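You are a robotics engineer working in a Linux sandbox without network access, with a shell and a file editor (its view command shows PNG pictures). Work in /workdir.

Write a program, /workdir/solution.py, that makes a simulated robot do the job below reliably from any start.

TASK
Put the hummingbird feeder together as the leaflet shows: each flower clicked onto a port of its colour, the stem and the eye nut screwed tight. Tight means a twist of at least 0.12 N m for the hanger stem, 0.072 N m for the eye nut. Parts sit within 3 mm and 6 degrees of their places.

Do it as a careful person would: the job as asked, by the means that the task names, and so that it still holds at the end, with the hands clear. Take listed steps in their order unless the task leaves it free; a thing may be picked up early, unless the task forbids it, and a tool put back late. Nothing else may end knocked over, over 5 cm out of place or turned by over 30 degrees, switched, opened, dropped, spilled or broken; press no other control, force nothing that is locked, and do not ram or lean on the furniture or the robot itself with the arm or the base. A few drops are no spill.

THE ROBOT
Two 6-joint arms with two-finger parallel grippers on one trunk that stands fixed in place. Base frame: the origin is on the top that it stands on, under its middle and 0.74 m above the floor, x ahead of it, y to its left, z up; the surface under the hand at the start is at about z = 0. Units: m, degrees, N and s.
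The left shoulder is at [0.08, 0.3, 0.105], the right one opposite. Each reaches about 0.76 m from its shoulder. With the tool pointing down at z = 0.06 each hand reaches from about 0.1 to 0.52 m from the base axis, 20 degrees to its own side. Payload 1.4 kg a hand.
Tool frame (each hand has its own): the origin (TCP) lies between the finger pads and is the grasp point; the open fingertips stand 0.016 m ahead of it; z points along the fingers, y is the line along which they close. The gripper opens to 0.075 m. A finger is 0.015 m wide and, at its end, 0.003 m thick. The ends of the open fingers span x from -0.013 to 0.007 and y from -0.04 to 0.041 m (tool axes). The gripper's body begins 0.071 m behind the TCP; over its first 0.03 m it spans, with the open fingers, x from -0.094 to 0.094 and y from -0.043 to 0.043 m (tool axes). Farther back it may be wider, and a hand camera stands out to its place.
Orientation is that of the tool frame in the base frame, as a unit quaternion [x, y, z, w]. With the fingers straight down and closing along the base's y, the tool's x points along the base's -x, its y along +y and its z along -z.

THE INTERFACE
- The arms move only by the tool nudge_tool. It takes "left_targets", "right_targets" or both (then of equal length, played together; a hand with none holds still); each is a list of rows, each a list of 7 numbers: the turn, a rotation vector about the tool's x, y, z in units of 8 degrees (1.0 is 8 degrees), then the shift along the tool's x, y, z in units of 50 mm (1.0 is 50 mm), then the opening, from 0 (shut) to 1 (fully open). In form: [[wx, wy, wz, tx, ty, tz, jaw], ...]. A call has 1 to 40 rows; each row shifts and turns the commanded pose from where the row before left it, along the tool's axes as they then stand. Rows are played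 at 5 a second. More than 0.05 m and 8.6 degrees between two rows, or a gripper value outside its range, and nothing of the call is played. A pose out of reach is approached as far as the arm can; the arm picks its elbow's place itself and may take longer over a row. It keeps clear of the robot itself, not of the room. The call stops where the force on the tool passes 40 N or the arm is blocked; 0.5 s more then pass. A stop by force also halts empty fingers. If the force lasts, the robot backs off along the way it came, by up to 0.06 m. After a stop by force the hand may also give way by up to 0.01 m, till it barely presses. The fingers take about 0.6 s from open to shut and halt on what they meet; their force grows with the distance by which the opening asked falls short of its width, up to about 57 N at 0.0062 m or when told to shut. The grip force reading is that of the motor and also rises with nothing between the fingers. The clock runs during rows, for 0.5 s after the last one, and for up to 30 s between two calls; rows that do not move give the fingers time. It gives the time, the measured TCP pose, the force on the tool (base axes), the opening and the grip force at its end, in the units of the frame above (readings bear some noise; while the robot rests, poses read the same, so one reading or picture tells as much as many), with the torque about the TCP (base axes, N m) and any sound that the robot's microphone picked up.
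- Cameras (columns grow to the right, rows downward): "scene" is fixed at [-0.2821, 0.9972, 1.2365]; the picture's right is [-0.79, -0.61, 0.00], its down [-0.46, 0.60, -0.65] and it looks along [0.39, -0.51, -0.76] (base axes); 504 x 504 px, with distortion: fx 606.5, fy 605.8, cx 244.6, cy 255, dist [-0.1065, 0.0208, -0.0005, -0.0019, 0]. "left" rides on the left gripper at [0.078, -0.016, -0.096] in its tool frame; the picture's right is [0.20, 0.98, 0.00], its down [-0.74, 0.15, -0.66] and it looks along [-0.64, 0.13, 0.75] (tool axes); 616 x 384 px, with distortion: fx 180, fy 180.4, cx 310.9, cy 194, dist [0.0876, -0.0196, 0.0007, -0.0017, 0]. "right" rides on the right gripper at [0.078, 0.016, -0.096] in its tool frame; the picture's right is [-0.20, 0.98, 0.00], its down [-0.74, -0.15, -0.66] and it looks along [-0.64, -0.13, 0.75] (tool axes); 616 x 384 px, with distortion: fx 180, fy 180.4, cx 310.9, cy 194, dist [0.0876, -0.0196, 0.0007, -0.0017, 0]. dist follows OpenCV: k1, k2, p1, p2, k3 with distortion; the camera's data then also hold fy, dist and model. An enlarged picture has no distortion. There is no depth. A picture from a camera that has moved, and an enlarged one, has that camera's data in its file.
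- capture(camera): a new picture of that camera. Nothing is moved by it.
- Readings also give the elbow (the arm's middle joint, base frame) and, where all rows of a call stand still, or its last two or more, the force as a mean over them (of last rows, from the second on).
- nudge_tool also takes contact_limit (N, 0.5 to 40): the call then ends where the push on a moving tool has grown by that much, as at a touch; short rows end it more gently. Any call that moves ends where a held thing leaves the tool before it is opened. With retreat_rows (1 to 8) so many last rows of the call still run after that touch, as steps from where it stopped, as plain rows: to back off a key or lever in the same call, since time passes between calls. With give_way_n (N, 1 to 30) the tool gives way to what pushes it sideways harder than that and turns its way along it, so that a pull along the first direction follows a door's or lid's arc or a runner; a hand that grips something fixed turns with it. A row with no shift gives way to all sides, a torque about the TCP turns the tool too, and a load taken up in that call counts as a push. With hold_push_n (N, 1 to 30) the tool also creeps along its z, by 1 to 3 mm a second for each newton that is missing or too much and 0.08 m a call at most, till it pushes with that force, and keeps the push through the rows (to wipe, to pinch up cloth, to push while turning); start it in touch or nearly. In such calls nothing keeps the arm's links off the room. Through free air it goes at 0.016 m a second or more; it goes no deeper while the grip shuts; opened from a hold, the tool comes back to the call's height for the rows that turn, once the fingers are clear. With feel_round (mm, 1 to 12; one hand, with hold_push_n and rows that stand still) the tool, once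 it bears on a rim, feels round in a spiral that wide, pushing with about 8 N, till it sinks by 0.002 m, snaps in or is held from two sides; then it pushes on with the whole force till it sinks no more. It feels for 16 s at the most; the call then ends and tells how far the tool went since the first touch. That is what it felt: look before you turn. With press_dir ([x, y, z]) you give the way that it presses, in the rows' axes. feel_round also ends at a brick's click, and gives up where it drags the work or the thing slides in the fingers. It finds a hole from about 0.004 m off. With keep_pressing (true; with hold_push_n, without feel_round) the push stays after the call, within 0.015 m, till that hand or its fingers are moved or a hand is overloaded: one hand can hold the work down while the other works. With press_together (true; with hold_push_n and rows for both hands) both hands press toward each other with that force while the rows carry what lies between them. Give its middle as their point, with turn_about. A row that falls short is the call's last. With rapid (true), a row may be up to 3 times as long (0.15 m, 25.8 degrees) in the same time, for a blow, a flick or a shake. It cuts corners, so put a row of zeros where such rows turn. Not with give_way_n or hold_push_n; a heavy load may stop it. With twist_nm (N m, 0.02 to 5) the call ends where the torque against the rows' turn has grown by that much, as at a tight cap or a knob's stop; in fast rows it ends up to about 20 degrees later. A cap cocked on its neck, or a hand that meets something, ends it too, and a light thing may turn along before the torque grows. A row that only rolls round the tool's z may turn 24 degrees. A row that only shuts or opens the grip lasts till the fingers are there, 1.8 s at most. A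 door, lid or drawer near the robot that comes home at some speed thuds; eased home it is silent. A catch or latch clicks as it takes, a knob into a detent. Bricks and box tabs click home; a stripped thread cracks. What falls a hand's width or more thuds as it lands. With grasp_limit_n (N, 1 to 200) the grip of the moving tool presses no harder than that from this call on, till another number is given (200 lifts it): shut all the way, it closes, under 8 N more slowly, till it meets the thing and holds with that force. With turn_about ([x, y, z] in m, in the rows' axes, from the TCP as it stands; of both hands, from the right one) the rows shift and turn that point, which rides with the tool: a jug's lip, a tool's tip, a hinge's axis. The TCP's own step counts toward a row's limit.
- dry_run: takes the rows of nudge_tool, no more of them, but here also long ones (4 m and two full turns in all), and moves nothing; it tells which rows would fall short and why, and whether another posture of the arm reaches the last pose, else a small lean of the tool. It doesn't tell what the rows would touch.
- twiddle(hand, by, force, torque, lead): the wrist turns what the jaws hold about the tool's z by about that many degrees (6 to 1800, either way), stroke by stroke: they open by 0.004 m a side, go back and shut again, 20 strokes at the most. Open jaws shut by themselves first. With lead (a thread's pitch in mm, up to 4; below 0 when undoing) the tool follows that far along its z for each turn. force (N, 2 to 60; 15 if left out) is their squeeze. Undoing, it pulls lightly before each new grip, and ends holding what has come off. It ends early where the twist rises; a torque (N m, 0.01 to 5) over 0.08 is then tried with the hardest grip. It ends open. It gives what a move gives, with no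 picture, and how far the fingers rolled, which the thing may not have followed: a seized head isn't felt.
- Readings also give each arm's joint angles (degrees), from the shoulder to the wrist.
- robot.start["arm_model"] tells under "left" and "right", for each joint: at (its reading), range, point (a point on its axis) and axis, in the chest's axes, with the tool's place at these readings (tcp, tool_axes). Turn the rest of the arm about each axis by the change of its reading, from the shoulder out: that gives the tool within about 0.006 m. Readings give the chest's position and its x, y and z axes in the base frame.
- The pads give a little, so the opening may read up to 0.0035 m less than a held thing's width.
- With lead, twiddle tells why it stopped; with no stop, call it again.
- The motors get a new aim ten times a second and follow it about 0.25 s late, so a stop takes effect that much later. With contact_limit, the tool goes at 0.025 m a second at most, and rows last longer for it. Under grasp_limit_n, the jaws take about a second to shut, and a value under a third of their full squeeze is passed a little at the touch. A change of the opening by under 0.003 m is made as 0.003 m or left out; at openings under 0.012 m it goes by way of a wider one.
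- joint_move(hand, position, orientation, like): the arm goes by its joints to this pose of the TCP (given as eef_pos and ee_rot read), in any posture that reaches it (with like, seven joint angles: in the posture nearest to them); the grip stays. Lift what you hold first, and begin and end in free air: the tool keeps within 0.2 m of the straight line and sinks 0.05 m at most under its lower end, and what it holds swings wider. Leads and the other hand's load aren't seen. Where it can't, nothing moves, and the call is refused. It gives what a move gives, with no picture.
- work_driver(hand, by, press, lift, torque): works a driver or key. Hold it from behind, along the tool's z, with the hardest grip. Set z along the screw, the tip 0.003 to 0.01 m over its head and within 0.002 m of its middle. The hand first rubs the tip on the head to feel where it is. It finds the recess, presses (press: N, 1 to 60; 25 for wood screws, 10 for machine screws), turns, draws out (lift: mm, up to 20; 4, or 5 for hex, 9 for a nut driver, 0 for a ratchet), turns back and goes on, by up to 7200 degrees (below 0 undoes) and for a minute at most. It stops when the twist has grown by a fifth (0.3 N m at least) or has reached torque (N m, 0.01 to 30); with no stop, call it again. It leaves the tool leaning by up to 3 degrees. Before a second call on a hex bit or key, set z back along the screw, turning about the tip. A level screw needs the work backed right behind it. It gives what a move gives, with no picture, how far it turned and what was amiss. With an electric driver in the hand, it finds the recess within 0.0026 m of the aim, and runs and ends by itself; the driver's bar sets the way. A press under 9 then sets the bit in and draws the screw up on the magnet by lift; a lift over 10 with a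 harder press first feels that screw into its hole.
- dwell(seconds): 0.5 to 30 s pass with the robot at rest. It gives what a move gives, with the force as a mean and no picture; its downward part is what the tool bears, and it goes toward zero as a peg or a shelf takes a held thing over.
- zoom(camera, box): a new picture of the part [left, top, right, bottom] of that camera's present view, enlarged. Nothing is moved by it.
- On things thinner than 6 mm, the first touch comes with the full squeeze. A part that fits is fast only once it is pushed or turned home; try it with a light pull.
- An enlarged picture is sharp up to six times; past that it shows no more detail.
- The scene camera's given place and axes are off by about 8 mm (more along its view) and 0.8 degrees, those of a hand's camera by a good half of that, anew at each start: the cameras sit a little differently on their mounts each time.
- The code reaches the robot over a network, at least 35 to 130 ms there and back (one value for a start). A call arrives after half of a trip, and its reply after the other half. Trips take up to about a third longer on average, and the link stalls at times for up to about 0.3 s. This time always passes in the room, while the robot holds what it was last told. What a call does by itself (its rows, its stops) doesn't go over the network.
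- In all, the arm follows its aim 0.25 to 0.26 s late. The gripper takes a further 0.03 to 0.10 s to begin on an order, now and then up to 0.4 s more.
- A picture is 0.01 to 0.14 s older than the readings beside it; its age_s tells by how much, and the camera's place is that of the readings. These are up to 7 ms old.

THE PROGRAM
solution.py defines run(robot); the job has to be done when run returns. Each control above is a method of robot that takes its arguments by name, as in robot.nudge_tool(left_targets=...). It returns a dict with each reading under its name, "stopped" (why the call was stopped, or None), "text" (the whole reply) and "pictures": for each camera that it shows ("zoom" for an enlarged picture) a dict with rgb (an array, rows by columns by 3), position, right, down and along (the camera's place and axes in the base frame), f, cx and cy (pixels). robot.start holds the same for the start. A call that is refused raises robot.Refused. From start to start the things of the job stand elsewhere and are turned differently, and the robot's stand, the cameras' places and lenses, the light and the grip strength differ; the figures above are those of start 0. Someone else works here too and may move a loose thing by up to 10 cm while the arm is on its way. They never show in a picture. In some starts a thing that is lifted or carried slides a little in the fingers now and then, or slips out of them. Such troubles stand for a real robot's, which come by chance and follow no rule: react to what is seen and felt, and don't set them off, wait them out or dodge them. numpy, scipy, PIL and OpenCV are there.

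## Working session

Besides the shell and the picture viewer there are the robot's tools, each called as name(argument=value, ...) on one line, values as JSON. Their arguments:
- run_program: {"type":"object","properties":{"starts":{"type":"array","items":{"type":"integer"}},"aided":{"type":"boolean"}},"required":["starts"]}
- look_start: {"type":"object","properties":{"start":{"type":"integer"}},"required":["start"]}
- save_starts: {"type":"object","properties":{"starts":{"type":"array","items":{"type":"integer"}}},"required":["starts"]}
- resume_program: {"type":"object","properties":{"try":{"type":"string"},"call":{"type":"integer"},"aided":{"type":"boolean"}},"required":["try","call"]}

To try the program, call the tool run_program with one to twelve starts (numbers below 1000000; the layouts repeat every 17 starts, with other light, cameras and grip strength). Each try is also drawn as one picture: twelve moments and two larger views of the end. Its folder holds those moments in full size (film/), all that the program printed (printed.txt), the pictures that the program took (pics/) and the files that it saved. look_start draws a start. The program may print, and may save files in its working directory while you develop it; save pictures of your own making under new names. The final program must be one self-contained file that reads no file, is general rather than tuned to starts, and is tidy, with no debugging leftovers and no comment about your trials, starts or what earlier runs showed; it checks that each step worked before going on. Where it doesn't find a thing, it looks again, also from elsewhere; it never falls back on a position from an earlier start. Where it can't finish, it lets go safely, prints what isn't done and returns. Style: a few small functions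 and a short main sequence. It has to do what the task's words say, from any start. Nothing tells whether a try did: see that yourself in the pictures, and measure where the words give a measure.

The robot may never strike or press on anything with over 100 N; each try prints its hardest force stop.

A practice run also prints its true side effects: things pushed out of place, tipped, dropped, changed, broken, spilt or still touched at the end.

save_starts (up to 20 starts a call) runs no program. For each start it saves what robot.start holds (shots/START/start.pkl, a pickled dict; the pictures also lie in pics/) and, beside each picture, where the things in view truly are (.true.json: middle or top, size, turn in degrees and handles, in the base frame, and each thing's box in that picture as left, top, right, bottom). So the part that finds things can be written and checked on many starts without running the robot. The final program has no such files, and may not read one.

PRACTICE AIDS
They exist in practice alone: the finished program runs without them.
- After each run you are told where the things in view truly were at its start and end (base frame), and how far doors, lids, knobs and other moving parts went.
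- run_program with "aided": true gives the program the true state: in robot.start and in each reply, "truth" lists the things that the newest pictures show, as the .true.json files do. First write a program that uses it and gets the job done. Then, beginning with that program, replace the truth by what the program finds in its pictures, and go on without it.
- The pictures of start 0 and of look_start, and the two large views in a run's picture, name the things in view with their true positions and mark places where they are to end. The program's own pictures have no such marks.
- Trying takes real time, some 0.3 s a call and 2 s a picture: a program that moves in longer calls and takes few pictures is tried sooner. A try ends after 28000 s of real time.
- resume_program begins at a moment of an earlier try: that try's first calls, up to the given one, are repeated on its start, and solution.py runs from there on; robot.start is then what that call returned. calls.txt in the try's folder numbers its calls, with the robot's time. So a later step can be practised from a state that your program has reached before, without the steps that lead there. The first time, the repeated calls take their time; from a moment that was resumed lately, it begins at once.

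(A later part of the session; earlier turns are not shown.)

```bash
cd /workdir/dev; cat p6_pick.py p7_mount.py p8_main.py
```

```text
# ------------------------------------------------------------------- picking


class Hold(NamedTuple):
    width: float  # mm between the fingers
    floor: float  # mm: height of the fingers' ends in the part's frame
    reach: float  # mm along the fingers, from the TCP, at which they pinch
    force: float = 200


HOLDS = {"perch ring": Hold(6, -1, 13), "cover": Hold(26, 8, 9), "basin": Hold(6, 68, 8), "yellow flower": Hold(26.5, 2, 12),
         "white flower": Hold(26.5, 2, 12), "sealing ring": Hold(24, 1, 13, 10), "hanger stem": Hold(22, 61, 8),
         "rain guard": Hold(24, 19.5, 12), "ant moat": Hold(56, 10, 8, 25), "eye nut": Hold(26, 2.5, 6)}
FINGER_ENDS = np.array([[5, 0, 16], [-4, 0, 16], [-12, 0, 3]]) * MM
GAP = 0.014  # by which the open fingers clear a part


def pinch(hold, yaw, lean, at=(0, 0)):
    """The tool's pose in a part's frame for a hold on the vertical through at."""
    R = tool_axes(yaw, lean)
    tip = R @ [0.001, 0, hold.reach * MM]
    return pose([at[0] - tip[0], at[1] - tip[1], hold.floor * MM - (FINGER_ENDS @ R[2]).min()], R)


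def grasps(kind):
    """The ways to take a part."""
    if kind is RING:
        spots = [(a + side, rot(2, a * DEG)[:2, 0] * 0.101) for a in np.add.outer(np.arange(0, 360, 60), (20, 40)).ravel() for side in (90, -90)]
    elif kind is NUT:
        spots = [(a, (-0.006, 0)) for a in (0, 180)]
    else:
        spots = [(a, (0, 0)) for a in (range(18, 360, 36) if kind.period == 72 else range(0, 360, 20))]
    return [pinch(HOLDS[kind.name], yaw * DEG, lean * DEG, at) for yaw, at in spots for lean in range(-24, 41, 8)]


def opening_for(kind):
    return min(HOLDS[kind.name].width * MM + GAP, FULL_OPENING)


def best_seat(scene, arm, part, grip, seats, rise):
    """Cost and pose of the seat at which the arm best sets down a part that it holds."""
    costs = [awkwardness(scene, arm, seat @ inv(grip), opening_for(part.kind), rise, ignore=[part, scene.feeder]) for seat in seats]
    return min(costs, default=np.inf), seats[np.argmin(costs)]


def turned(seat, step=20):
    return [seat @ pose(R=rot(2, a * DEG)) for a in range(0, 360, step)]


def plan_pick(scene, part, T, seats, rise):
    """Cost, arm and grasp that suit both a part lying at T and one of its seats."""
    options = [(awkwardness(scene, arm, T @ grasp, opening_for(part.kind), ignore=[part]), arm, grasp) for arm in scene.arms for grasp in grasps(part.kind)]
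    best = np.inf, None, None
    for cost, arm, grasp in sorted(options, key=first):
        if cost < best[0]:
            best = min(best, (cost + best_seat(scene, arm, part, inv(grasp), seats, rise)[0], arm, grasp), key=first)
    return best


def upright(T):
    return pose(T[:3, 3], rot(2, heading(T[:, 0])))


def nearest_turn(T, reference):
    """T turned about its z to where it is turned least from the reference."""
    return T @ pose(R=rot(2, heading((inv(T) @ reference)[:, 0])))


def look_at(arm, part, doubt=0.008, picture=None):
    """Correct a part's pose from a close picture; False if it is not there."""
    picture = picture or arm.photo(part.corners(), doubt)
    guess, spread = upright(part.pose), (doubt, doubt, doubt / 3, 0.01, 0.01, 0.3)
    T, _, score = match(picture, part.kind, guess, spread, doubt) if doubt > 0.005 else fit(picture, part.kind.shape, guess, spread, doubt)
    if part.kind in FLOWERS:
        T, _, score = centre_on_dot(picture, upright(T), doubt)
    if score > 0.55:
        part.pose = T if part.kind.period else nearest_turn(T, guess)
    return score > 0.55


def make_sure_of(arm, part, doubt=0.008, picture=None):
    part.lost = not look_at(arm, part, doubt, picture)
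    if part.lost:
        raise Failed("the %s is not where it was" % part.kind.name)


def look_at_held(arm, picture=None):
    """Correct the pose of the held part in the tool's frame, and hide it in the picture; gives the score of the fit."""
    part = arm.held
    part.pose = arm.tool() @ arm.grip
    picture = picture or arm.photo(part.corners(), 0.005)
    spread = (0.003, 0.003, 0.0001, 0.003, 0.003, 0.1) if felt(part.kind) else (0.003, 0.003, 0.002, 0.03, 0.03, 0.1)
    part.pose, _, score = (centre_on_dot(picture, part.pose, 0.005) if part.kind in FLOWERS
                           else fit(picture, part.kind.shape, part.pose, spread, 0.004))
    arm.grip = inv(arm.tool()) @ part.pose
    picture.hide(pieces_of(part.kind.shape), part.pose)
    return score


def miss(arm, T):
    """By how much the fingertips lie off their place for the tool pose T."""
    return apply(arm.tool(), FINGERTIPS.mean(0)) - apply(T, FINGERTIPS.mean(0))


def settle(arm, T, tolerance=0.0012, tries=3):
    for _ in range(tries):
        slide(arm, T)
        if np.linalg.norm(miss(arm, T)) < tolerance:
            break


def felt(kind):
    """Whether a part is so small that its height in the fingers is felt rather than seen."""
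    return 0 < HOLDS[kind.name].floor < 3


def touch_table(arm, part, grasp):
    """Feel with the open fingers how high the table lies, and move the part along the line of sight to that height."""
    sight = part.place - arm.camera()[:3, 3]
    slide(arm, lifted(part.pose @ grasp, -0.008), 0.15, touching=True)
    part.pose[:3, 3] += sight / sight[2] * (apply(arm.tool(), FINGER_ENDS)[:, 2].min() - part.place[2])


def pick(scene, part, seats, rise):
    """Take a part so that it can be set on one of the seats; gives the arm that holds it."""
    hold, planned = HOLDS[part.kind.name], part.pose
    _, arm, grasp = plan_pick(scene, part, part.pose, seats, rise)
    if arm is None:
        raise Failed("no way to take the " + part.kind.name)
    park(scene, scene.other(arm))
    arm.opening = FULL_OPENING
    travel(scene, arm, arm.joints(lifted(part.pose @ grasp, 0.04)))
    make_sure_of(arm, part)
    if slant(part.pose[:3, 0], planned[:3, 0]) > 20 * DEG:
        return pick(scene, part, seats, rise)
    arm.opening = opening_for(part.kind)
    slide(arm, lifted(upright(part.pose) @ grasp, 0.016))
    make_sure_of(arm, part, 0.004)
    part.pose = upright(part.pose)
    if felt(part.kind):
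        touch_table(arm, part, grasp)
    settle(arm, part.pose @ grasp)
    set_jaws(arm, 0, grasp_limit_n=hold.force)
    if not -4.5 < arm.width / MM - hold.width < 3:
        let_go(arm, opening_for(part.kind), 0.04)
        raise Failed("the %s was not caught" % part.kind.name)
    arm.held, arm.grip, arm.held_width, part.source = part, inv(arm.tool()) @ part.pose, arm.width, part.pose
    slide(arm, lifted(arm.tool(), 0.01 if part is scene.feeder else 0.03))
    if part is not scene.feeder:
        look_at_held(arm)
    return arm


def let_go(arm, opening, rise):
    arm.held = None
    set_jaws(arm, opening)
    slide(arm, lifted(arm.tool(), rise))


def free_spot(scene, part, near):
    """A pose on the table, as near to a place as leaves room round the part."""
    spots = near[:2] + np.mgrid[-0.2:0.2:0.01, -0.2:0.2:0.01].reshape(2, -1).T
    spots = np.insert(spots, 2, 0, axis=1)
    room = scene.room(spots, [other for other in scene.parts if other is not part]) - part.radius
    return pose(spots[np.argmin(np.linalg.norm(spots[:, :2] - near[:2], axis=1) + np.interp(room, (-0.1, 0.005, 0.01, 0.04), (9, 1, 0.1, 0)))])


def put_down(scene, arm, spots):
    part = arm.held
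    rise = 0.01 if part is scene.feeder else 0.03
    cost, spot = best_seat(scene, arm, part, arm.grip, spots, 0.03)
    if cost == np.inf:
        raise Failed("no place for the " + part.kind.name)
    travel(scene, arm, arm.joints(lifted(spot, rise) @ inv(arm.grip)), 0.6)
    slide(arm, lifted(spot, -0.004) @ inv(arm.grip), 0.15, touching=True)
    part.pose = upright(arm.tool() @ arm.grip)
    part.pose[2, 3] = 0
    let_go(arm, opening_for(part.kind), 0.04)
    make_sure_of(arm, part)


def handy_spot(scene, arm, part):
    return free_spot(scene, part, arm_base(arm.hand) + (0.28, 0, 0))


def fetch(scene, part, seats, rise):
    """Pick a part for one of its seats; where it lies badly for that, first lay it down better."""
    if plan_pick(scene, part, part.pose, seats, rise)[1] is None:
        spots = [T for arm in scene.arms for T in turned(handy_spot(scene, arm, part), 30 if part.kind is NUT else 360)]
        costs = np.array([plan_pick(scene, part, T, seats, rise)[0] for T in spots])
        if costs.min() == np.inf:
            raise Failed("no way to bring the " + part.kind.name)
        spots = [U for T, cost in zip(spots, costs) if cost < costs.min() + 3 for U in turned(T, part.kind.period or 20)]
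        put_down(scene, pick(scene, part, spots, 0.03), spots)
    return pick(scene, part, seats, rise)


# ------------------------------------------------------------------ mounting


class Mount(NamedTuple):
    seat: float  # mm: the height in the feeder's frame at which the mouth of the part's hole ends up
    pin: float  # mm: the top of what the part goes over
    thread: float = 0  # mm of the way that are screwed
    mouth: np.ndarray = np.eye(4)  # the mouth's pose in the part's frame

    @property
    def entry(self):
        return (self.pin - self.seat) * MM

    @property
    def hover(self):
        """The height over the seat at which the part passes over the pin."""
        return self.entry + self.mouth[2, 3] + 0.013


MOUNTS = {"perch ring": Mount(30.3, 42.5), "cover": Mount(42, 84), "yellow flower": Mount(48, 56), "white flower": Mount(48, 56),
          "sealing ring": Mount(64, 84), "hanger stem": Mount(71.5, 84, 4.4), "rain guard": Mount(141.5, 192.5, mouth=pose(UP * 14 * MM)),
          "ant moat": Mount(155.5, 192.5), "eye nut": Mount(181.5, 192.5, 4.4, NUT_LYING)}
SCREW_HOLDS = {"hanger stem": Hold(22, 63, 8), "eye nut": Hold(26, 5, 12)}
RUN_UP = np.array([1.2, 1.5, 2, -3, -1.5, 0]) * DEG  # the joints' last stretch toward a pin
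TIGHT = 0.25  # N m as read, of which less than 0.1 is the wrist's friction


def mount_of(arm):
    return MOUNTS[arm.held.kind.name]


def mouth(arm):
    return arm.grip @ mount_of(arm).mouth


def offset(scene, arm, seat):
    """Where the held part's mouth is, seen from its seat."""
    return (inv(scene.feeder.pose @ seat) @ arm.tool() @ mouth(arm))[:3, 3]


def over(scene, arm, seat, height, aside=(0, 0)):
    """The tool pose that holds the part over its seat."""
    return nearest_turn(scene.feeder.pose @ seat @ pose([*aside, height]), arm.tool() @ mouth(arm)) @ inv(mouth(arm))


def photo_of_both(scene, arm, doubt):
    arm.held.pose = arm.tool() @ arm.grip
    picture = arm.photo(np.vstack([arm.held.corners(), scene.feeder.corners()]), doubt)
    look_at_held(arm, picture)
    return picture


def part_poses(scene, kind, seats):
    return [T @ inv(MOUNTS[kind.name].mouth) for seat in seats for T in turned(scene.feeder.pose @ seat)]


def bring(scene, arm, seats):
    """Carry the held part to where the camera sees both it and the feeder; gives the seat that it is meant for."""
    part, way = arm.held, mount_of(arm)
    cost, T = best_seat(scene, arm, part, arm.grip, part_poses(scene, part.kind, seats), way.hover)
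    if cost == np.inf:
        raise Failed("the %s does not reach the feeder" % part.kind.name)
    seat = min(seats, key=lambda seat: apart((scene.feeder.pose @ seat)[:3, 3], T[:3, 3]))
    above = lifted(T, way.hover) @ inv(arm.grip)
    aside = 1.4 * part.radius * (part.kind in (COVER, GUARD, MOAT))
    views = [pose(side * share * aside * unit(above[:3, 1] * (1, 1, 0))) @ above for share in (1, 0.5, 0) for side in (1, -1)]
    costs = [awkwardness(scene, arm, T, arm.width, 0, part_spheres(part.kind, arm.grip)) + k // 2 * 10 for k, T in enumerate(views)]
    travel(scene, arm, arm.joints(views[np.argmin(costs)]), 0.7)
    make_sure_of(arm, scene.feeder, 0.01, photo_of_both(scene, arm, 0.01))
    if aside:
        slide(arm, over(scene, arm, seat, way.hover - 0.003))
    return seat


def align(scene, arm, seat, aside):
    """Come to just over the pin, every joint turning one way only."""
    for _ in range(3):
        for share in (1, 0.6, 0.3, 0.1, 0):
            T = arm.tool(arm.joints(over(scene, arm, seat, mount_of(arm).entry + 0.002, aside)) - share * RUN_UP)
            if share > 0.5:
                slide(arm, T)
            else:
                creep(arm, T, mouth(arm)[:3, 3])
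            if share in (1, 0.3):
                look_at(arm, scene.feeder, 0.001 + 0.003 * share, photo_of_both(scene, arm, 0.004))
        if apart(offset(scene, arm, seat), aside) < 0.001:
            break


def click(scene, arm, seat):
    """Push a flower harder and harder until its snap is heard; False if it stays on top of the port."""
    pushes = (0, 9, 16, 23, 29)
    for start, end in zip(pushes, pushes[1:]):
        heard = "snap" in press(arm, start, end)["text"]
        if heard or offset(scene, arm, seat)[2] > 0.0048:
            break
    press(arm, end, 0)
    if start and not heard:
        slide(arm, lifted(arm.tool(), 0.02))
        raise Failed("the flower does not click on")
    return heard


def set_on(scene, arm, seat):
    """Find the pin by light taps round the place where it is seen, and bring the held part down it."""
    way, clicks = mount_of(arm), arm.held.kind in FLOWERS
    for tap in range(16):
        aside = 0.8 * MM * np.sqrt(tap) * rot(2, 2.4 * tap)[:2, 0]
        align(scene, arm, seat, aside)
        creep(arm, over(scene, arm, seat, way.entry - 0.007, aside), mouth(arm)[:3, 3], touching=True)
        if clicks:
            if click(scene, arm, seat):
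                return
        elif offset(scene, arm, seat)[2] < way.entry - 0.0035:
            slide(arm, over(scene, arm, seat, way.thread * MM - 0.005, offset(scene, arm, seat)[:2]), 0.15, touching=True)
            if offset(scene, arm, seat)[2] < way.thread * MM + 0.003:
                return
        slide(arm, lifted(arm.tool(), way.entry + 0.008 - offset(scene, arm, seat)[2]))
    slide(arm, over(scene, arm, seat, way.hover))
    raise Failed("the %s does not go on" % arm.held.kind.name)


def grown(feeder, kind, T):
    """What the feeder looks like with a part of a kind at T."""
    way, shape = MOUNTS[kind.name], [(colour, moved(T, pieces)) for colour, pieces in kind.shape]
    points = np.vstack(pieces_of(shape)) / MM
    body = [(radius + apart(T[:3, 3], (0, 0)) / MM, bottom + T[2, 3] / MM, top + T[2, 3] / MM) for radius, bottom, top in kind.body]
    if kind is NUT:
        shape, body = [("", [lathe((13, way.seat), (13, way.seat + 45))])], [(13, way.seat, way.seat + 45)]
    elif kind in (COVER, SEAL, GUARD, MOAT):
        shape.append(("yellow", [lathe((2.8, points[:, 2].max()), (2.8, way.pin))]))
    if kind is RING:
        return feeder._replace(shape=[feeder.shape[0], ("", shape[0][1]), feeder.shape[1]], body=feeder.body + body)
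    if kind is COVER:
        return Kind(feeder.name, [shape[0], feeder.shape[1], *shape[1:]], feeder.body + body, ("red", 45, 0, 77, 50), 120)
    return feeder._replace(shape=feeder.shape + shape, body=feeder.body + body)


def mount(scene, kind):
    """Put a part of a kind onto the feeder."""
    feeder, way = scene.feeder, MOUNTS[kind.name]
    part = min(scene.of(kind), key=lambda part: apart(part.place, feeder.place))
    ports = [k for k, (colour, _) in enumerate(PORTS) if colour + " flower" == kind.name and k not in scene.filled]
    seats = [pose(np.r_[at, way.seat] * MM) for at in [PORTS[k][1] for k in ports] or [(0, 0)]]
    arm = fetch(scene, part, part_poses(scene, kind, seats), way.hover)
    seat = bring(scene, arm, seats)
    set_on(scene, arm, seat)
    T = nearest_turn(seat, inv(feeder.pose) @ arm.tool() @ mouth(arm)) @ inv(way.mouth)
    if kind is COVER:
        feeder.pose, T = feeder.pose @ pose(R=T[:3, :3]), seat
    feeder.kind = grown(feeder.kind, kind, T)
    scene.filled += [k for k, other in zip(ports, seats) if other is seat]
    scene.parts.remove(part)
    let_go(arm, opening_for(kind), min(way.hover, 0.04))
    look_at(arm, feeder, 0.005)


def centre_feeder(scene):
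    """Move the feeder to where both hands reach all of it."""
    spot = free_spot(scene, scene.feeder, np.array([0.24, 0.02]))
    if apart(scene.feeder.place, spot[:3, 3]) > 0.04:
        put_down(scene, pick(scene, scene.feeder, turned(spot), 0.03), turned(spot))


def widest_stroke(scene, axis, hold):
    """The arm and its grips on the axis, from first to last, that turn a screw farthest at a time."""
    options = []
    for arm, lean in itertools.product(scene.arms, (8, 16, 24, 32)):
        grips = [pinch(hold, bearing(arm.hand, axis[:3, 3]) + a * DEG, lean * DEG) for a in range(85, -86, -10)]
        grips = [grip for grip in grips if awkwardness(scene, arm, axis @ grip, 0.04, 0.008, ignore=[scene.feeder]) < np.inf]
        options.append((lean / 6 - len(grips), arm, grips))
    return min(options, key=first)[1:]


def twist(arm, postures, push):
    """Turn through the postures under a push that keeps the feeder from turning along; True once the screw is tight."""
    for chunk in np.array_split(postures, 3):
        torque = play({arm: [*chunk, chunk[-1]]}, True, push, rapid=True)[arm.hand + "_torque"][2]
        if torque > TIGHT:
            break
    press(arm, push, 0)
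    return torque > TIGHT


def screw(scene, kind):
    """Screw a part that sits on its thread tight, stroke by stroke."""
    feeder, hold, seat = scene.feeder, SCREW_HOLDS[kind.name], UP * MOUNTS[kind.name].seat * MM
    arm, grips = widest_stroke(scene, pose(apply(feeder.pose, seat)), hold)
    if len(grips) < 5:
        raise Failed("the %s is out of reach" % kind.name)
    park(scene, scene.other(arm))
    arm.opening = FULL_OPENING
    travel(scene, arm, arm.joints(pose(apply(feeder.pose, seat)) @ grips[0]), 0.7)
    make_sure_of(arm, feeder, 0.01)
    tight = False
    for turns in np.arange(0, 7, (len(grips) - 1) / 36):
        postures = [arm.joints(pose(apply(feeder.pose, seat)) @ grip) for grip in grips]
        sweep({arm: postures[:1]}, 0.3)
        set_jaws(arm, 0, grasp_limit_n=200)
        if not -4.5 < arm.width / MM - hold.width < 3:
            break
        expected, tight = tight or turns > 3, twist(arm, postures, 5 if turns < 5 else 8)
        if tight and expected:
            return set_jaws(arm, FULL_OPENING)
        set_jaws(arm, hold.width * MM + GAP)
        sweep({arm: postures[::-1]})
        look_at(arm, feeder, 0.006)
    set_jaws(arm, FULL_OPENING)
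    raise Failed("the %s does not come tight" % kind.name)


# ---------------------------------------------------------------------- main


def free_hands(scene):
    """Lay down whatever is held, near the arm's middle or where it came from."""
    for arm in scene.arms:
        if arm.held is scene.feeder:
            put_down(scene, arm, turned(free_spot(scene, arm.held, arm.tool()[:3, 3])))
        elif arm.held:
            put_down(scene, arm, turned(handy_spot(scene, arm, arm.held)) + turned(free_spot(scene, arm.held, arm.held.source[:3, 3])))


def persist(scene, step, *details):
    """Do a step; after a failure, free the hands, find what went astray and try again."""
    for _ in range(6):
        try:
            free_hands(scene)
            for part in scene.parts:
                if part.lost:
                    search(scene, part)
            return step(scene, *details)
        except Failed as failure:
            trouble = failure
    raise trouble


def withdraw(scene):
    for arm in scene.arms:
        park(scene, arm)


STEPS = [(mount, RING), (mount, COVER), (centre_feeder,), *[(mount, YELLOW)] * 3, *[(mount, WHITE)] * 3, (mount, SEAL),
         (mount, STEM), (screw, STEM), (mount, GUARD), (mount, MOAT), (mount, NUT), (screw, NUT), (withdraw,)]


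def run(robot):
    scene, steps = Scene(robot), list(STEPS)
    try:
        survey(scene)
        while steps:
            persist(scene, *steps[0])
            steps.pop(0)
        print("The feeder is put together.")
    except (Failed, robot.Refused) as failure:
        print("Stopped: %s. Not done: %s." % (failure, ", ".join(step.__name__ + " " + kind[0].name for step, *kind in steps if kind)))
        with contextlib.suppress(Failed, robot.Refused):
            free_hands(scene)
            withdraw(scene)
```

```bash
cd /workdir/dev; cat h_dev.py xt.py xall.py x9.py build.py; cat sm.py lg.sh taps.py mo.py; ls; ls /workdir /workdir/runs 2>/dev/null
```

```text
# ===================================================================== dev hooks
import pickle, base64, zlib, traceback, time as _time
np.set_printoptions(precision=1, suppress=True, linewidth=200)
DEV = dict(calls=0, shots=[], log=[], t=0, quiet=True, names={})
T0 = _time.time(); MAXT = 1500
def say(*a):
    with open('log.txt', 'a') as f: print('[%d %.0fs]' % (DEV['calls'], DEV['t']), *a, file=f)
def mm(v): return np.round(np.asarray(v) * 1e3, 1)
def show(e): return '%s %s' % (mm(e[:3]), np.round(e[3:] / DEG, 1))
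def extra(r): return ' | '.join(l for l in r['text'].split('\n') if not l.startswith(('left_', 'right_', 'chest', 'time', 'left joints', 'right joints')) and 'stops so far' not in l)
class Proxy:
    def __init__(s, robot): s._r, s.start, s.Refused = robot, robot.start, robot.Refused
    def __getattr__(s, name):
        f = getattr(s._r, name)
        def call(**k):
            DEV['calls'] += 1; r = f(**k); DEV['t'] = r.get('time_s', DEV['t'])
            if DEV['t'] > MAXT: raise RuntimeError('too long')
            if name != 'zoom':
                DEV['log'].append(dict(n=DEV['calls'], name=name, args=k, r={a: b for a, b in r.items() if a not in ('pictures', 'text', 'truth')}, aims={a.hand: (a.aim, a.way) for a in DEV['scene'].arms}))
                if extra(r) or r['stopped']: say('  ~', name, r['stopped'], extra(r)[:400])
            return r
        return call
_photo = Arm.photo
def photo(s, *a, **k):
    p = _photo(s, *a, **k); p.n = DEV['calls']; p.fits = []
    DEV['shots'].append(dict(n=p.n, f=p.f, cx=p.centre[0], cy=p.centre[1], camera=p.camera, hand=p.hand, q=p.q, fits=p.fits, width=s.width)); return p
Arm.photo = photo
_fit = fit
def fit(picture, shape, guess, spread, doubt=0.008):
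    r = _fit(picture, shape, guess, spread, doubt)
    if not DEV['quiet'] and hasattr(picture, 'fits'):
        name = next((k.name for k in list(globals().values()) if isinstance(k, Kind) and k.shape[0][1] is shape[0][1]), shape[0][0])
        picture.fits[:] = [f for f in picture.fits if f[0] != name] + [(name, shape, r[0], r[2], guess, spread, doubt, r[1], zlib.compress(np.packbits(picture.screen).tobytes()))]
    return r
def kinds(): return {k.name: k for k in list(globals().values()) if isinstance(k, Kind)}
def checkpoint(scene, tag, note=''):
    parts = scene.parts; K = kinds()
    ref = lambda p: None if p is None else parts.index(p)
    st = dict(leaflet=scene.leaflet, parts=[{**vars(p), 'kind': p.kind.name if K.get(p.kind.name) is p.kind else tuple(p.kind)} for p in parts], calls=DEV['calls'], feeder=ref(scene.feeder),
              extra={k: v for k, v in vars(scene).items() if k not in ('robot', 'parts', 'leaflet', 'left', 'right', 'arms', 'feeder')},
              arms=[{**{k: v for k, v in vars(a).items() if k not in ('robot', 'reply')}, 'held': ref(a.held)} for a in scene.arms])
    pickle.dump(st, open('ck_%s.pkl' % tag, 'wb')); DEV['ck'] = tag; dump(); say('CK', tag, note, 'real %.0f cpu %.0f' % (_time.time() - T0, _time.process_time()))
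def restore(scene):
    st = pickle.load(open('/workdir/dev/state.pkl', 'rb')) if STATE == 'file' else pickle.loads(zlib.decompress(base64.b64decode(STATE)))
    scene.leaflet = st['leaflet']; DEV['calls'] = st['calls']; vars(scene).update(st['extra'])
    for d in st['parts']:
        p = Part(None, None); vars(p).update(d); p.kind = kinds()[d['kind']] if isinstance(d['kind'], str) else Kind(*d['kind']); scene.parts.append(p)
    scene.feeder = scene.parts[st['feeder']] if 'feeder' in st else scene.of(BASIN)[0]
    for a, d in zip(scene.arms, st['arms']):
        vars(a).update(d); a.held = None if d['held'] is None else scene.parts[d['held']]
def dump():
    pickle.dump(dict(shots=DEV['shots'], log=DEV['log'], errors={a.hand: a.errors for a in DEV['scene'].arms}), open('dev.pkl', 'wb'))
def dev_run(robot, body):
    scene = DEV['scene'] = Scene(Proxy(robot))
    try:
        if STATE: restore(scene)
        body(scene)
    except Exception:
        say(traceback.format_exc()[-1500:]); print(traceback.format_exc()[-200:])
    finally:
        import resource; print('last CK', DEV.get('ck'), 'fails', DEV.get('fails', 0), 'real %.0f cpu %.0f rss %d' % (_time.time() - T0, _time.process_time(), resource.getrusage(0).ru_maxrss / 1024))
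        dump()
def traced(name, after=None):
    f = globals()[name]
    def g(*a, **k):
        r = f(*a, **k)
        if after: after(r, *a, **k)
        return r
    globals()[name] = g
def tipx(arm, T): return show(pose_error(arm.tool(), T))
def tipx(arm, T): return show(pose_error(arm.tool(), T))
V=1
traced('slide',lambda r,arm,T,*a,**k: (V>2 and say('slide',mm(miss(arm,T)),'F',arm.reply[arm.hand+'_contact_force']), k.get('touching') and rep('slid',arm)))
traced('travel',lambda r,scene,arm,goal,*a,**k: V>1 and say('travel',arm.hand,np.round(goal/DEG),'lean %.0f'%(slant(-arm.tool()[:3,2])/DEG)))
traced('look_at',lambda r,arm,part,*a,**k: (V>1 or not r) and say('look',part.kind.name,r,mm(part.place),'tilt',mm(part.pose[:2,2])*.0573))
traced('look_at_held',lambda r,arm,*a,**k: (V>1 or r<.6) and say('held %.2f'%r,'width',mm(arm.width),mm(arm.grip[:3,3]),'tilt',mm((arm.tool()@mouth(arm))[:2,2])*.0573))
def rep(t,arm):
    if 'seat' not in DEV or not arm.held: return
    r=arm.reply; h=arm.hand; P=inv(DEV['scene'].feeder.pose@DEV['seat'])@arm.tool()@mouth(arm)
    say(t,mm(P[:3,3]),'tilt',mm(P[:2,2])*.0573,'F',r[h+'_contact_force'])
traced('bring',lambda r,scene,arm,*a: (DEV.update(seat=r), V>0 and say('bring',arm.hand,np.round(arm.q/DEG),'lean %.0f'%(slant(-arm.tool()[:3,2])/DEG),'w',mm(arm.width))))
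traced('creep',lambda r,arm,T,p,touching=False: (V>1 or touching) and V>0 and rep('tap' if touching else 'creep',arm))
traced('align',lambda r,scene,arm,seat,aside: V>0 and rep('aligned %s'%mm(aside),arm))
traced('press',lambda r,arm,a,b: V>0 and b>a and rep('press %d'%b,arm))
traced('click',lambda r,scene,arm,seat: V>0 and rep('click %s'%r,arm))
traced('twist',lambda r,arm,p,push: (V>1 or r) and say('twist',r,len(p),[l['r'][arm.hand+'_torque'][2] for l in DEV['log'][-4:-1]],arm.reply[arm.hand+'_torque'][2],mm(arm.tool()[2,3])))
traced('pick',lambda r,scene,part,*a: say('picked',part.kind.name,r.hand,mm(part.source[:2,3]),'lean %.0f'%(slant(-r.tool()[:3,2])/DEG)))
traced('put_down',lambda r,*a: say('put down'))
traced('search',lambda r,scene,part: say('FOUND',part.kind.name,mm(part.place)))
_Fi=Failed.__init__
def _fi(s,*a):
    _Fi(s,*a); say('FAILED:',*a); DEV['fails']=DEV.get('fails',0)+1
    if DEV['fails']>MAXFAIL: raise RuntimeError('too many failures')
MAXFAIL=4
Failed.__init__=_fi
def steps(scene,a=0,b=99):
    DEV['quiet']=False
    for k,st in enumerate(STEPS):
        if a<=k<b:
            persist(scene,*st); DEV.pop('seat',None); checkpoint(scene,str(k+1),st[0].__name__+' '+(st[1].name if st[1:] else ''))
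def run(robot): dev_run(robot,body)
V=2; MAXFAIL=6
def body(scene):
    survey(scene); say('survey',[(p.kind.name[:6],*np.int32(p.place[:2]*1e3).tolist()) for p in scene.parts]); checkpoint(scene,'0')
    steps(scene)
V=2; MAXFAIL=0
def body(scene):
    steps(scene,12)
import sys,glob,base64,zlib,pickle
# usage: build.py experiment.py [run start checkpoint]
src=''.join(open(f).read() for f in sorted(glob.glob('/workdir/dev/p[1-9]*.py')))
if len(sys.argv)>1:
    st=''
    if len(sys.argv)>2:
        d=glob.glob(f'/workdir/runs/{int(sys.argv[2]):03d}_*start{sys.argv[3]}*')[0]; raw=open(f'{d}/ck_{sys.argv[4]}.pkl','rb').read()
        st=base64.b64encode(zlib.compress(raw)).decode(); print(d,'call',pickle.loads(raw)['calls'])
    src+=open('/workdir/dev/h_dev.py').read()+f'STATE={st!r}\n'+open('/workdir/dev/xt.py').read()+open(sys.argv[1]).read()
open('/workdir/solution.py','w').write(src); compile(src,'solution.py','exec')
import sys,glob,re
for d in sorted(glob.glob(f'/workdir/runs/{int(sys.argv[1]):03d}_start*')):
    s=d.split('start')[1]
    if sys.argv[2:] and s not in sys.argv[2:]: continue
    out=[]; taps=0; lean=''
    for l in open(d+'/log.txt'):
        m=re.match(r'\[(\d+) (\d+)s\] (.*)',l)
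        if not m: continue
        n,t,x=m.groups()
        if x.startswith('tap'): taps+=1
        if x.startswith('picked'): lean=re.search(r' (l|r)\w+ \[',x)[1]+x.split()[-1]
        if x.startswith('CK'): out.append(f"{x.split()[1]}({lean}{'t%d'%taps if taps>1 else ''})"); taps=0; lean=''
        if x.startswith('FAILED'): out.append(f"<{n} {lean} t{taps} {x[12:][:40]}>"); taps=0
        if x.startswith('FOUND'): out.append(f"[{n} F]")
        if '~' in x and 'snap' not in x: out.append(f"~{n}:"+re.sub(r'  ~ nudge_tool (None )?','',x)[:34])
    print(s,t+'s',' '.join(out),'\n')
#!/bin/bash
# lg.sh run start from to [filter]
awk -v a=$3 -v b=$4 '{n=substr($1,2)+0} n>=a && n<=b' /workdir/runs/$(printf %03d $1)_start$2/log.txt | grep -v -E "${5:-zzzz}" | sed 's/  */ /g; s/\[ /[/g; s/\. /.0 /g; s/\.\]/.0]/g' | cut -c1-${W:-130}
import sys,re,numpy as np,glob
num=lambda t:[float(v) for v in re.findall(r'-?\d+\.?\d*',t)]
n=int(sys.argv[1]); pat=sys.argv[2]
for d in sorted(glob.glob(f'/workdir/runs/{n:03d}_start*')):
    s=d.split('start')[1]
    if sys.argv[3:] and s not in sys.argv[3:]: continue
    cur=None
    for l in open(d+'/log.txt'):
        m=re.match(r'\[(\d+) (\d+)s\] (.*)',l)
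        if not m: continue
        x=m[3]
        if x.startswith('held'): held=num(x.split('width')[1])[:4]
        if x.startswith('picked'): cur=[s,m[1],x.split()[1][0]+re.search(r' (l|r)\w+ \[',x)[1]+x.split()[-1],'g%s'%held[1:]] if re.search(pat,x) else None; k=0
        if cur is None: continue
        if x.startswith('tap'):
            v=num(x); k+=1
            if k<=7: cur.append('| %.1f,%.1f z%.1f'%tuple(v[:3]))
        if x.startswith('press') and k<=7: cur.append('%.1f'%num(x)[3])
        if x.startswith(('CK','FAILED')): print(*cur,'n=%d'%k,'OK' if x[0]=='C' else x[8:40]); cur=None
from ov import *
# mo.py run:start:calls,... overlays from several starts
out=[]; sc=.8; cols=3; raw=False
for a in sys.argv[1:]:
    if a=='raw': raw=True
    elif a[0]=='s': sc=float(a[1:])
    elif a[0]=='c': cols=int(a[1:])
    else:
        r,s,ns=a.split(':'); D=dev(r,s); ns=list(map(int,ns.split(',')))
        for d in D['shots']:
            if d['n'] in ns:
                p=pic_of(d); out.append(('%s:%d %s '%(s,d['n'],d['hand'][0])+' '.join('%s %.2f'%(f[0][:6],f[3]) for f in d['fits']),draw(p,[] if raw else [(f[1],f[2],np.packbits(unz(f[8],p))) for f in d['fits']],sc)))
sheet(out,cols=cols)
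build.py
dv.py
e1.py
e2.py
e3.py
e4.py
explib.py
fit0.py
g1.py
g10.py
g11.py
g2.py
g3.py
g3b.py
g4.py
g5.py
g6.py
g7.py
g8.py
g9.py
guard.pkl
h_dev.py
kfit.py
kin.py
lay.py
lg.sh
mo.py
old.py
old_motion0.py
ov.py
p1_kin.py
p2_shapes.py
p3_vision.py
p3b_cal.py
p4_motion.py
p5_scene.py
p6_pick.py
p7_mount.py
p8_main.py
pics4.pkl
pnp4.pkl
pnp7_2.pkl
pnp7_5.pkl
pnp7_9.pkl
raw.py
sm.py
t1.py
t10.py
t11.py
t12.py
t13.py
t14.py
t15.py
t16.py
t17.py
t18.py
t19.py
t2.py
t20.py
t21.py
t22.py
t3.py
t30.py
t31.py
t32.py
t33.py
t34.py
t35.py
t36.py
t37.py
t38.py
t39.py
t4.py
t40.py
t41.py
t42.py
t5.py
t6.py
t7.py
t8.py
t9.py
taps.py
viz.py
x1.py
x10.py
x2.py
x3.py
x4.py
x5.py
x6.py
x7.py
x8.py
x9.py
xall.py
xt.py
/workdir:
dev
pics
runs
shots
solution.py
start0

/workdir/runs:
002_start0
003_start0
004_start12
005_start12
006_start12
007_start2
007_start5
007_start9
008_start0
008_start1
008_start3
008_start4
008_start6
008_start7
009_start12
010_start12
011_start12
012_start1
012_start4
012_start9
013_start12
014_start12
015_start12
016_start12
017_start12
018_start12
019_start12
020_start12
021_start10
021_start12
021_start9
022_start10
023_start17
023_start18
023_start19
023_start20
023_start21
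023_start22
023_start23
023_start24
023_start25
023_start28
023_start30
023_start31
024_start0
```

View /workdir/start0/pics/000_scene.png

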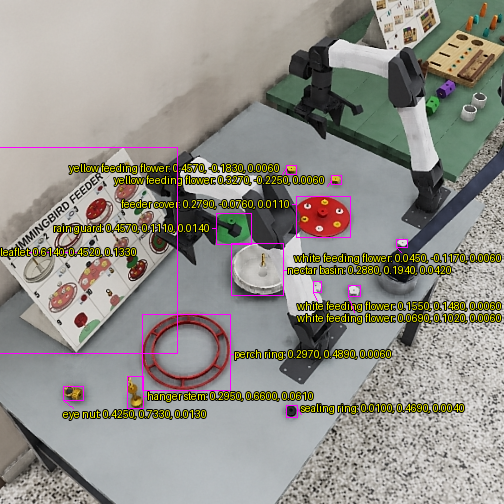

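```bash
cd /workdir/dev; python3 sm.py 23; ./lg.sh 23 21 505 535; echo; ./lg.sh 23 30 360 386
```

```text
17 1501s 0() ~79:stopped in row 3 (left hand): the  <79 l1 t0 perch ring slipped out of the fingers> [81 F] 1(l1) 2(l1) 3(l0) ~363:right hand out of reach, approache <365 r1 t14 of the right arm's reach> ~563:right hand out of reach, approache <563 r1 t10 of the right arm's reach> <789 r1 t13 of the right arm's reach> <1025 r1 t12 of the right arm's reach> ~1220:right hand out of reach, approache <1222 r1 t12 of the right arm's reach> 

18 1502s 0() 1(r1) 2(r0) 3(r7) 4(r0t12) 5(r0) <713 r31 t16 yellow flower does not go on> 6(r1) ~756:stopped in row 14 (right hand): th ~758:right hand out of reach, approache 7(r23) 8(r16t10) <1185 r24 t16 white flower does not go on> 9(r0t2) 

19 1502s 0() 1(l0) 2(r7) 3(l7) 4(r0) 5(r1t2) 6(r0t5) 7(l1t2) ~338:right hand out of reach, approache ~340:right hand out of reach, approache ~341:right hand out of reach, approache ~342:right hand out of reach, approache ~343:right hand out of reach, approache <346  t0 white flower was not caught> ~347:stopped in row 3 (right hand): the 8(r9) 9(r24t2) 10(l1) 11(l15) 12() 13(r31) 14(r24) <626 l9 t0 basin is not where it was> <730 l9 t0 basin cannot be found> <828 l9 t0 basin cannot be found> <926 l9 t0 basin cannot be found> 

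20 1501s 0() 1(r1) 2(r0) 3(r1) 4(r0t7) 5(r1t7) <368 r33 t1 flower does not click on> 6(r1t8) <749 r1 t16 of the right arm's reach> <965 r0 t16 white flower does not go on> 7(r1t5) <1107 r32 t1 flower does not click on> 

21 1501s 0() 1(r1) 2(r0) 3(r7) 4(r16) 5(r0) 6(r16) ~175:stopped in row 23 (right hand): th 7(r0) 8(r0) <465 r32 t16 white flower does not go on> 9(r0) 10(l1) 11(l8) 12() 13(r33) 14(r24) ~694:stopped in row 7 (left hand): the  <694 l32 t0 eye nut slipped out of the fingers> ~744:right hand out of reach, approache <809 l32 t0 eye nut cannot be found> ~860:right hand out of reach, approache <925 l32 t0 eye nut cannot be found> ~976:right hand out of reach, approache <1041 l32 t0 eye nut cannot be found> 

22 404s 0() 1(l1) 2(l0) 3(l1) <128 r0 t1 flower does not click on> <160 r0 t1 flower does not click on> <192 r0 t1 flower does not click on> <228 r0 t1 flower does not click on> <258 r0 t1 flower does not click on> <297 r0 t1 flower does not click on> 

23 188s 0() 1(l1) 2(r0) 3(r7) ~141:stopped in row 4 (right hand): the 

24 1500s 0() 1(l1t2) 2(r0t12) 3(r1) <563 r0 t16 yellow flower does not go on> 4(r0t8) ~911:right hand out of reach, approache <911 r0 t12 of the right arm's reach> ~1048:right hand out of reach, approache <1048 r0 t7 of the right arm's reach> ~1217:right hand out of reach, approache <1217 r0 t8 of the right arm's reach> 

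25 401s 0() 1(l0) 2(l0) 3(l1) 4(r1t7) ~295:stopped in row 4 (right hand): the 

28 1501s 0() 1(l2) 2(r0) 3(r1) 4(r1) <315 r1 t11 of the right arm's reach> 5(r1) <670 r15 t16 yellow flower does not go on> 6(r16) 7(r1) 8(r1) 9(r1) 10(l1t2) 11(l15) 12() 13(r24) 14(r24) <1021 l8 t0 basin is not where it was> 

30 1141s 0() 1(r1) 2(r1) 3(r0) ~105:right hand out of reach, approache ~110:right hand out of reach, approache 4(r0) 5(r1) 6(r8) <228 r8 t1 flower does not click on> 7(r1) 8(r1) 9(r16) 10(r0t2) 11(l7t3) 12() <529 r32 t0 basin is not where it was> [536 F] 13(r24) 14(r24) <612 l24 t1 of the left arm's reach> ~652:left hand out of reach, approached <652 l24 t1 of the left arm's reach> ~655:stopped in row 1 (left hand): the  <670 l23 t0 basin is not where it was> ~671:stopped in row 24 (left hand): the <671 l23 t0 eye nut slipped out of the fingers> <770 l23 t0 basin cannot be found> 

31 267s 0() 1(l0) 2(l0) 3(l0) 4(r1) ~125:stopped in row 7 (right hand): the ~127:right hand out of reach, approache 5(r0) ~152:stopped in row 10 (right hand): th ~154:right hand out of reach, approache ~156:right hand out of reach, approache ~157:right hand out of reach, approache ~158:right hand out of reach, approache ~159:right hand out of reach, approache <162  t0 yellow flower was not caught> ~165:right hand out of reach, approache ~167:right hand out of reach, approache <173  t0 yellow flower was not caught> ~178:right hand out of reach, approache ~180:right hand out of reach, approache ~182:right hand out of reach, approache <188  t0 yellow flower was not caught> ~193:right hand out of reach, approache ~195:right hand out of reach, approache <200  t0 yellow flower was not caught> ~207:right hand out of reach, approache ~209:right hand out of reach, approache ~211:right hand out of reach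, approache <215  t0 yellow flower was not caught> ~220:right hand out of reach, approache ~222:right hand out of reach, approache <226  t0 yellow flower was not caught> 

[505 626s] travel right [-45.0 -10.0 8.0 -10.0 0.0 0.0] lean 13
[506 630s] travel left [-82.0 29.0 -10.0 -24.0 -1.0 -3.0] lean 1
[507 630s] look sealing ring True [115.6 -50.3 -0.1] tilt [0.3 0.1]
[509 632s] look sealing ring True [114.6 -50.3 0.8] tilt [-0.1 0.2]
[515 640s] held 0.97 width 22.0 [0.8 1.8 16.9] tilt [0.2 0.2]
[515 640s] picked sealing ring left [115.4 -52.6] lean 1
[516 642s] travel left [-55.0 21.0 -10.0 -16.0 -1.0 -3.0] lean 1
[517 642s] held 0.95 width 22.0 [0.9 1.6 16.9] tilt [-0.0 0.8]
[517 642s] look basin True [255.4 35.6 -1.2] tilt [-0.6 0.2]
[517 642s] bring left [-55.0 20.0 -9.0 -16.0 -1.0 -3.0] lean 1 w 22.0
[519 644s] held 1.00 width 22.0 [0.9 1.7 16.9] tilt [-1.7 -0.5]
[519 644s] look basin True [253.3 34.9 0.3] tilt [-0.4 0.3]
[521 646s] creep [-0.8 -0.8 29.5] tilt [-0.1 1.0 ] F [-0.5, 0.1, 1.6]
[522 646s] held 1.00 width 22.0 [0.9 1.6 16.9] tilt [-1.2 0.8]
[522 646s] look basin True [254.3 35.5 -0.7] tilt [-0.3 0.4]
[523 648s] creep [-0.5 0.6 23.8] tilt [-0.1 0.2] F [-0.6, -0.1, 1.4]
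[524 649s] creep [0.4 0.7 21.3] tilt [-0.0 0.1] F [-0.3, 0.5, 1.4]
[524 649s] aligned [0.0 0.0] [0.4 0.7 21.3] tilt [-0.0 0.1] F [-0.3, 0.5, 1.4]
[525 650s] tap [-0.0 0.3 15.2] tilt [0.1 -0.6] F [-0.1, -0.4, 3.6]
[526 652s] slid [0.5 2.6 2.2] tilt [-0.3 -0.4] F [2.5, -3.0, 8.2]
[529 655s] look basin True [253.9 35.3 0.3] tilt [-0.6 0.3]
[529 655s] CK 10 mount sealing ring real 1689 cpu 37
[530 658s] travel left [-31.0 -21.0 31.0 -22.0 1.0 11.0] lean 8
[531 658s] look hanger stem True [210.2 208.5 -0.4] tilt [-0.4 -0.3]
[533 660s] look hanger stem True [208.9 207.5 0.2] tilt [-0.6 -0.2]

[360 495s] creep [-1.0 0.6 19.2] tilt [0.1 -0.3] F [-0.6, -1.9, 0.3]
[362 497s] held 0.99 width 21.7 [-2.3 1.0 17.2] tilt [0.1 -1.4]
[362 497s] look basin True [235.9 21.6 0.9] tilt [0.1 -0.0 ]
[364 500s] creep [-1.6 0.9 25.8] tilt [-0.9 -0.7] F [-1.0, 0.2, 0.4]
[365 500s] held 1.00 width 21.7 [-2.3 0.9 17.2] tilt [1.1 -0.5]
[365 500s] look basin True [235.9 21.5 0.3] tilt [0.0 -0.0]
[366 502s] creep [-1.0 -0.4 24.2] tilt [-1.0 -0.8] F [-1.9, -2.9, -0.9]
[367 503s] creep [0.1 -1.3 24.2] tilt [-1.1 -0.7] F [-1.6, 0.5, 0.5]
[367 503s] aligned [0.0 0.0] [0.1 -1.3 24.2] tilt [-1.1 -0.7] F [-1.6, 0.5, 0.5]
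[368 505s] tap [-0.0 1.4 16.2] tilt [-1.2 -1.5] F [3.2, 3.0, 7.5]
[369 507s] slid [1.3 2.1 15.3] tilt [-2.0 1.6] F [3.8, 1.8, 7.6]
[372 510s] held 1.00 width 21.7 [-4.0 0.7 17.2] tilt [0.5 -1.3]
[372 510s] look basin True [235.8 21.2 -0.2] tilt [0.1 0.0 ]
[374 513s] creep [-1.4 1.5 27.9] tilt [-0.8 -0.2] F [-0.1, 0.3, 1.2]
[375 513s] held 0.97 width 21.7 [-4.0 0.7 17.1] tilt [0.5 -0.5]
[375 513s] look basin True [234.2 22.8 0.0 ] tilt [-0.0 -0.0]
[376 515s] creep [-1.4 1.2 25.4] tilt [-0.1 -0.1] F [0.4, -0.9, 0.5]
[377 516s] creep [-0.9 1.0 22.3] tilt [0.1 -0.1] F [0.5, 0.2, 1.0]
[377 516s] aligned [-0.6 0.5] [-0.9 1.0 22.3] tilt [0.1 -0.1] F [0.5, 0.2, 1.0]
[378 518s] tap [-0.4 0.5 15.4] tilt [0.1 -0.1] F [2.6, 3.4, 8.8]
[379 519s] slid [0.0 0.9 0.6] tilt [-0.1 0.0 ] F [3.0, 2.2, 8.1]
[382 523s] look basin True [234.6 22.5 0.0 ] tilt [-0.2 0.2]
[382 523s] CK 10 mount sealing ring real 1195 cpu 32
[383 528s] travel right [-45.0 -10.0 8.0 -10.0 0.0 0.0] lean 10
[384 531s] travel left [-10.0 9.0 6.0 -24.0 -1.0 0.0] lean 8
[385 531s] look hanger stem True [354.1 246.8 -0.0 ] tilt [-0.2 0.0 ]
```

```bash
cd /workdir/dev; python3 mo.py 23:21:522,529 23:30:365,372,375,382 raw
```

```text
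(no output)
```

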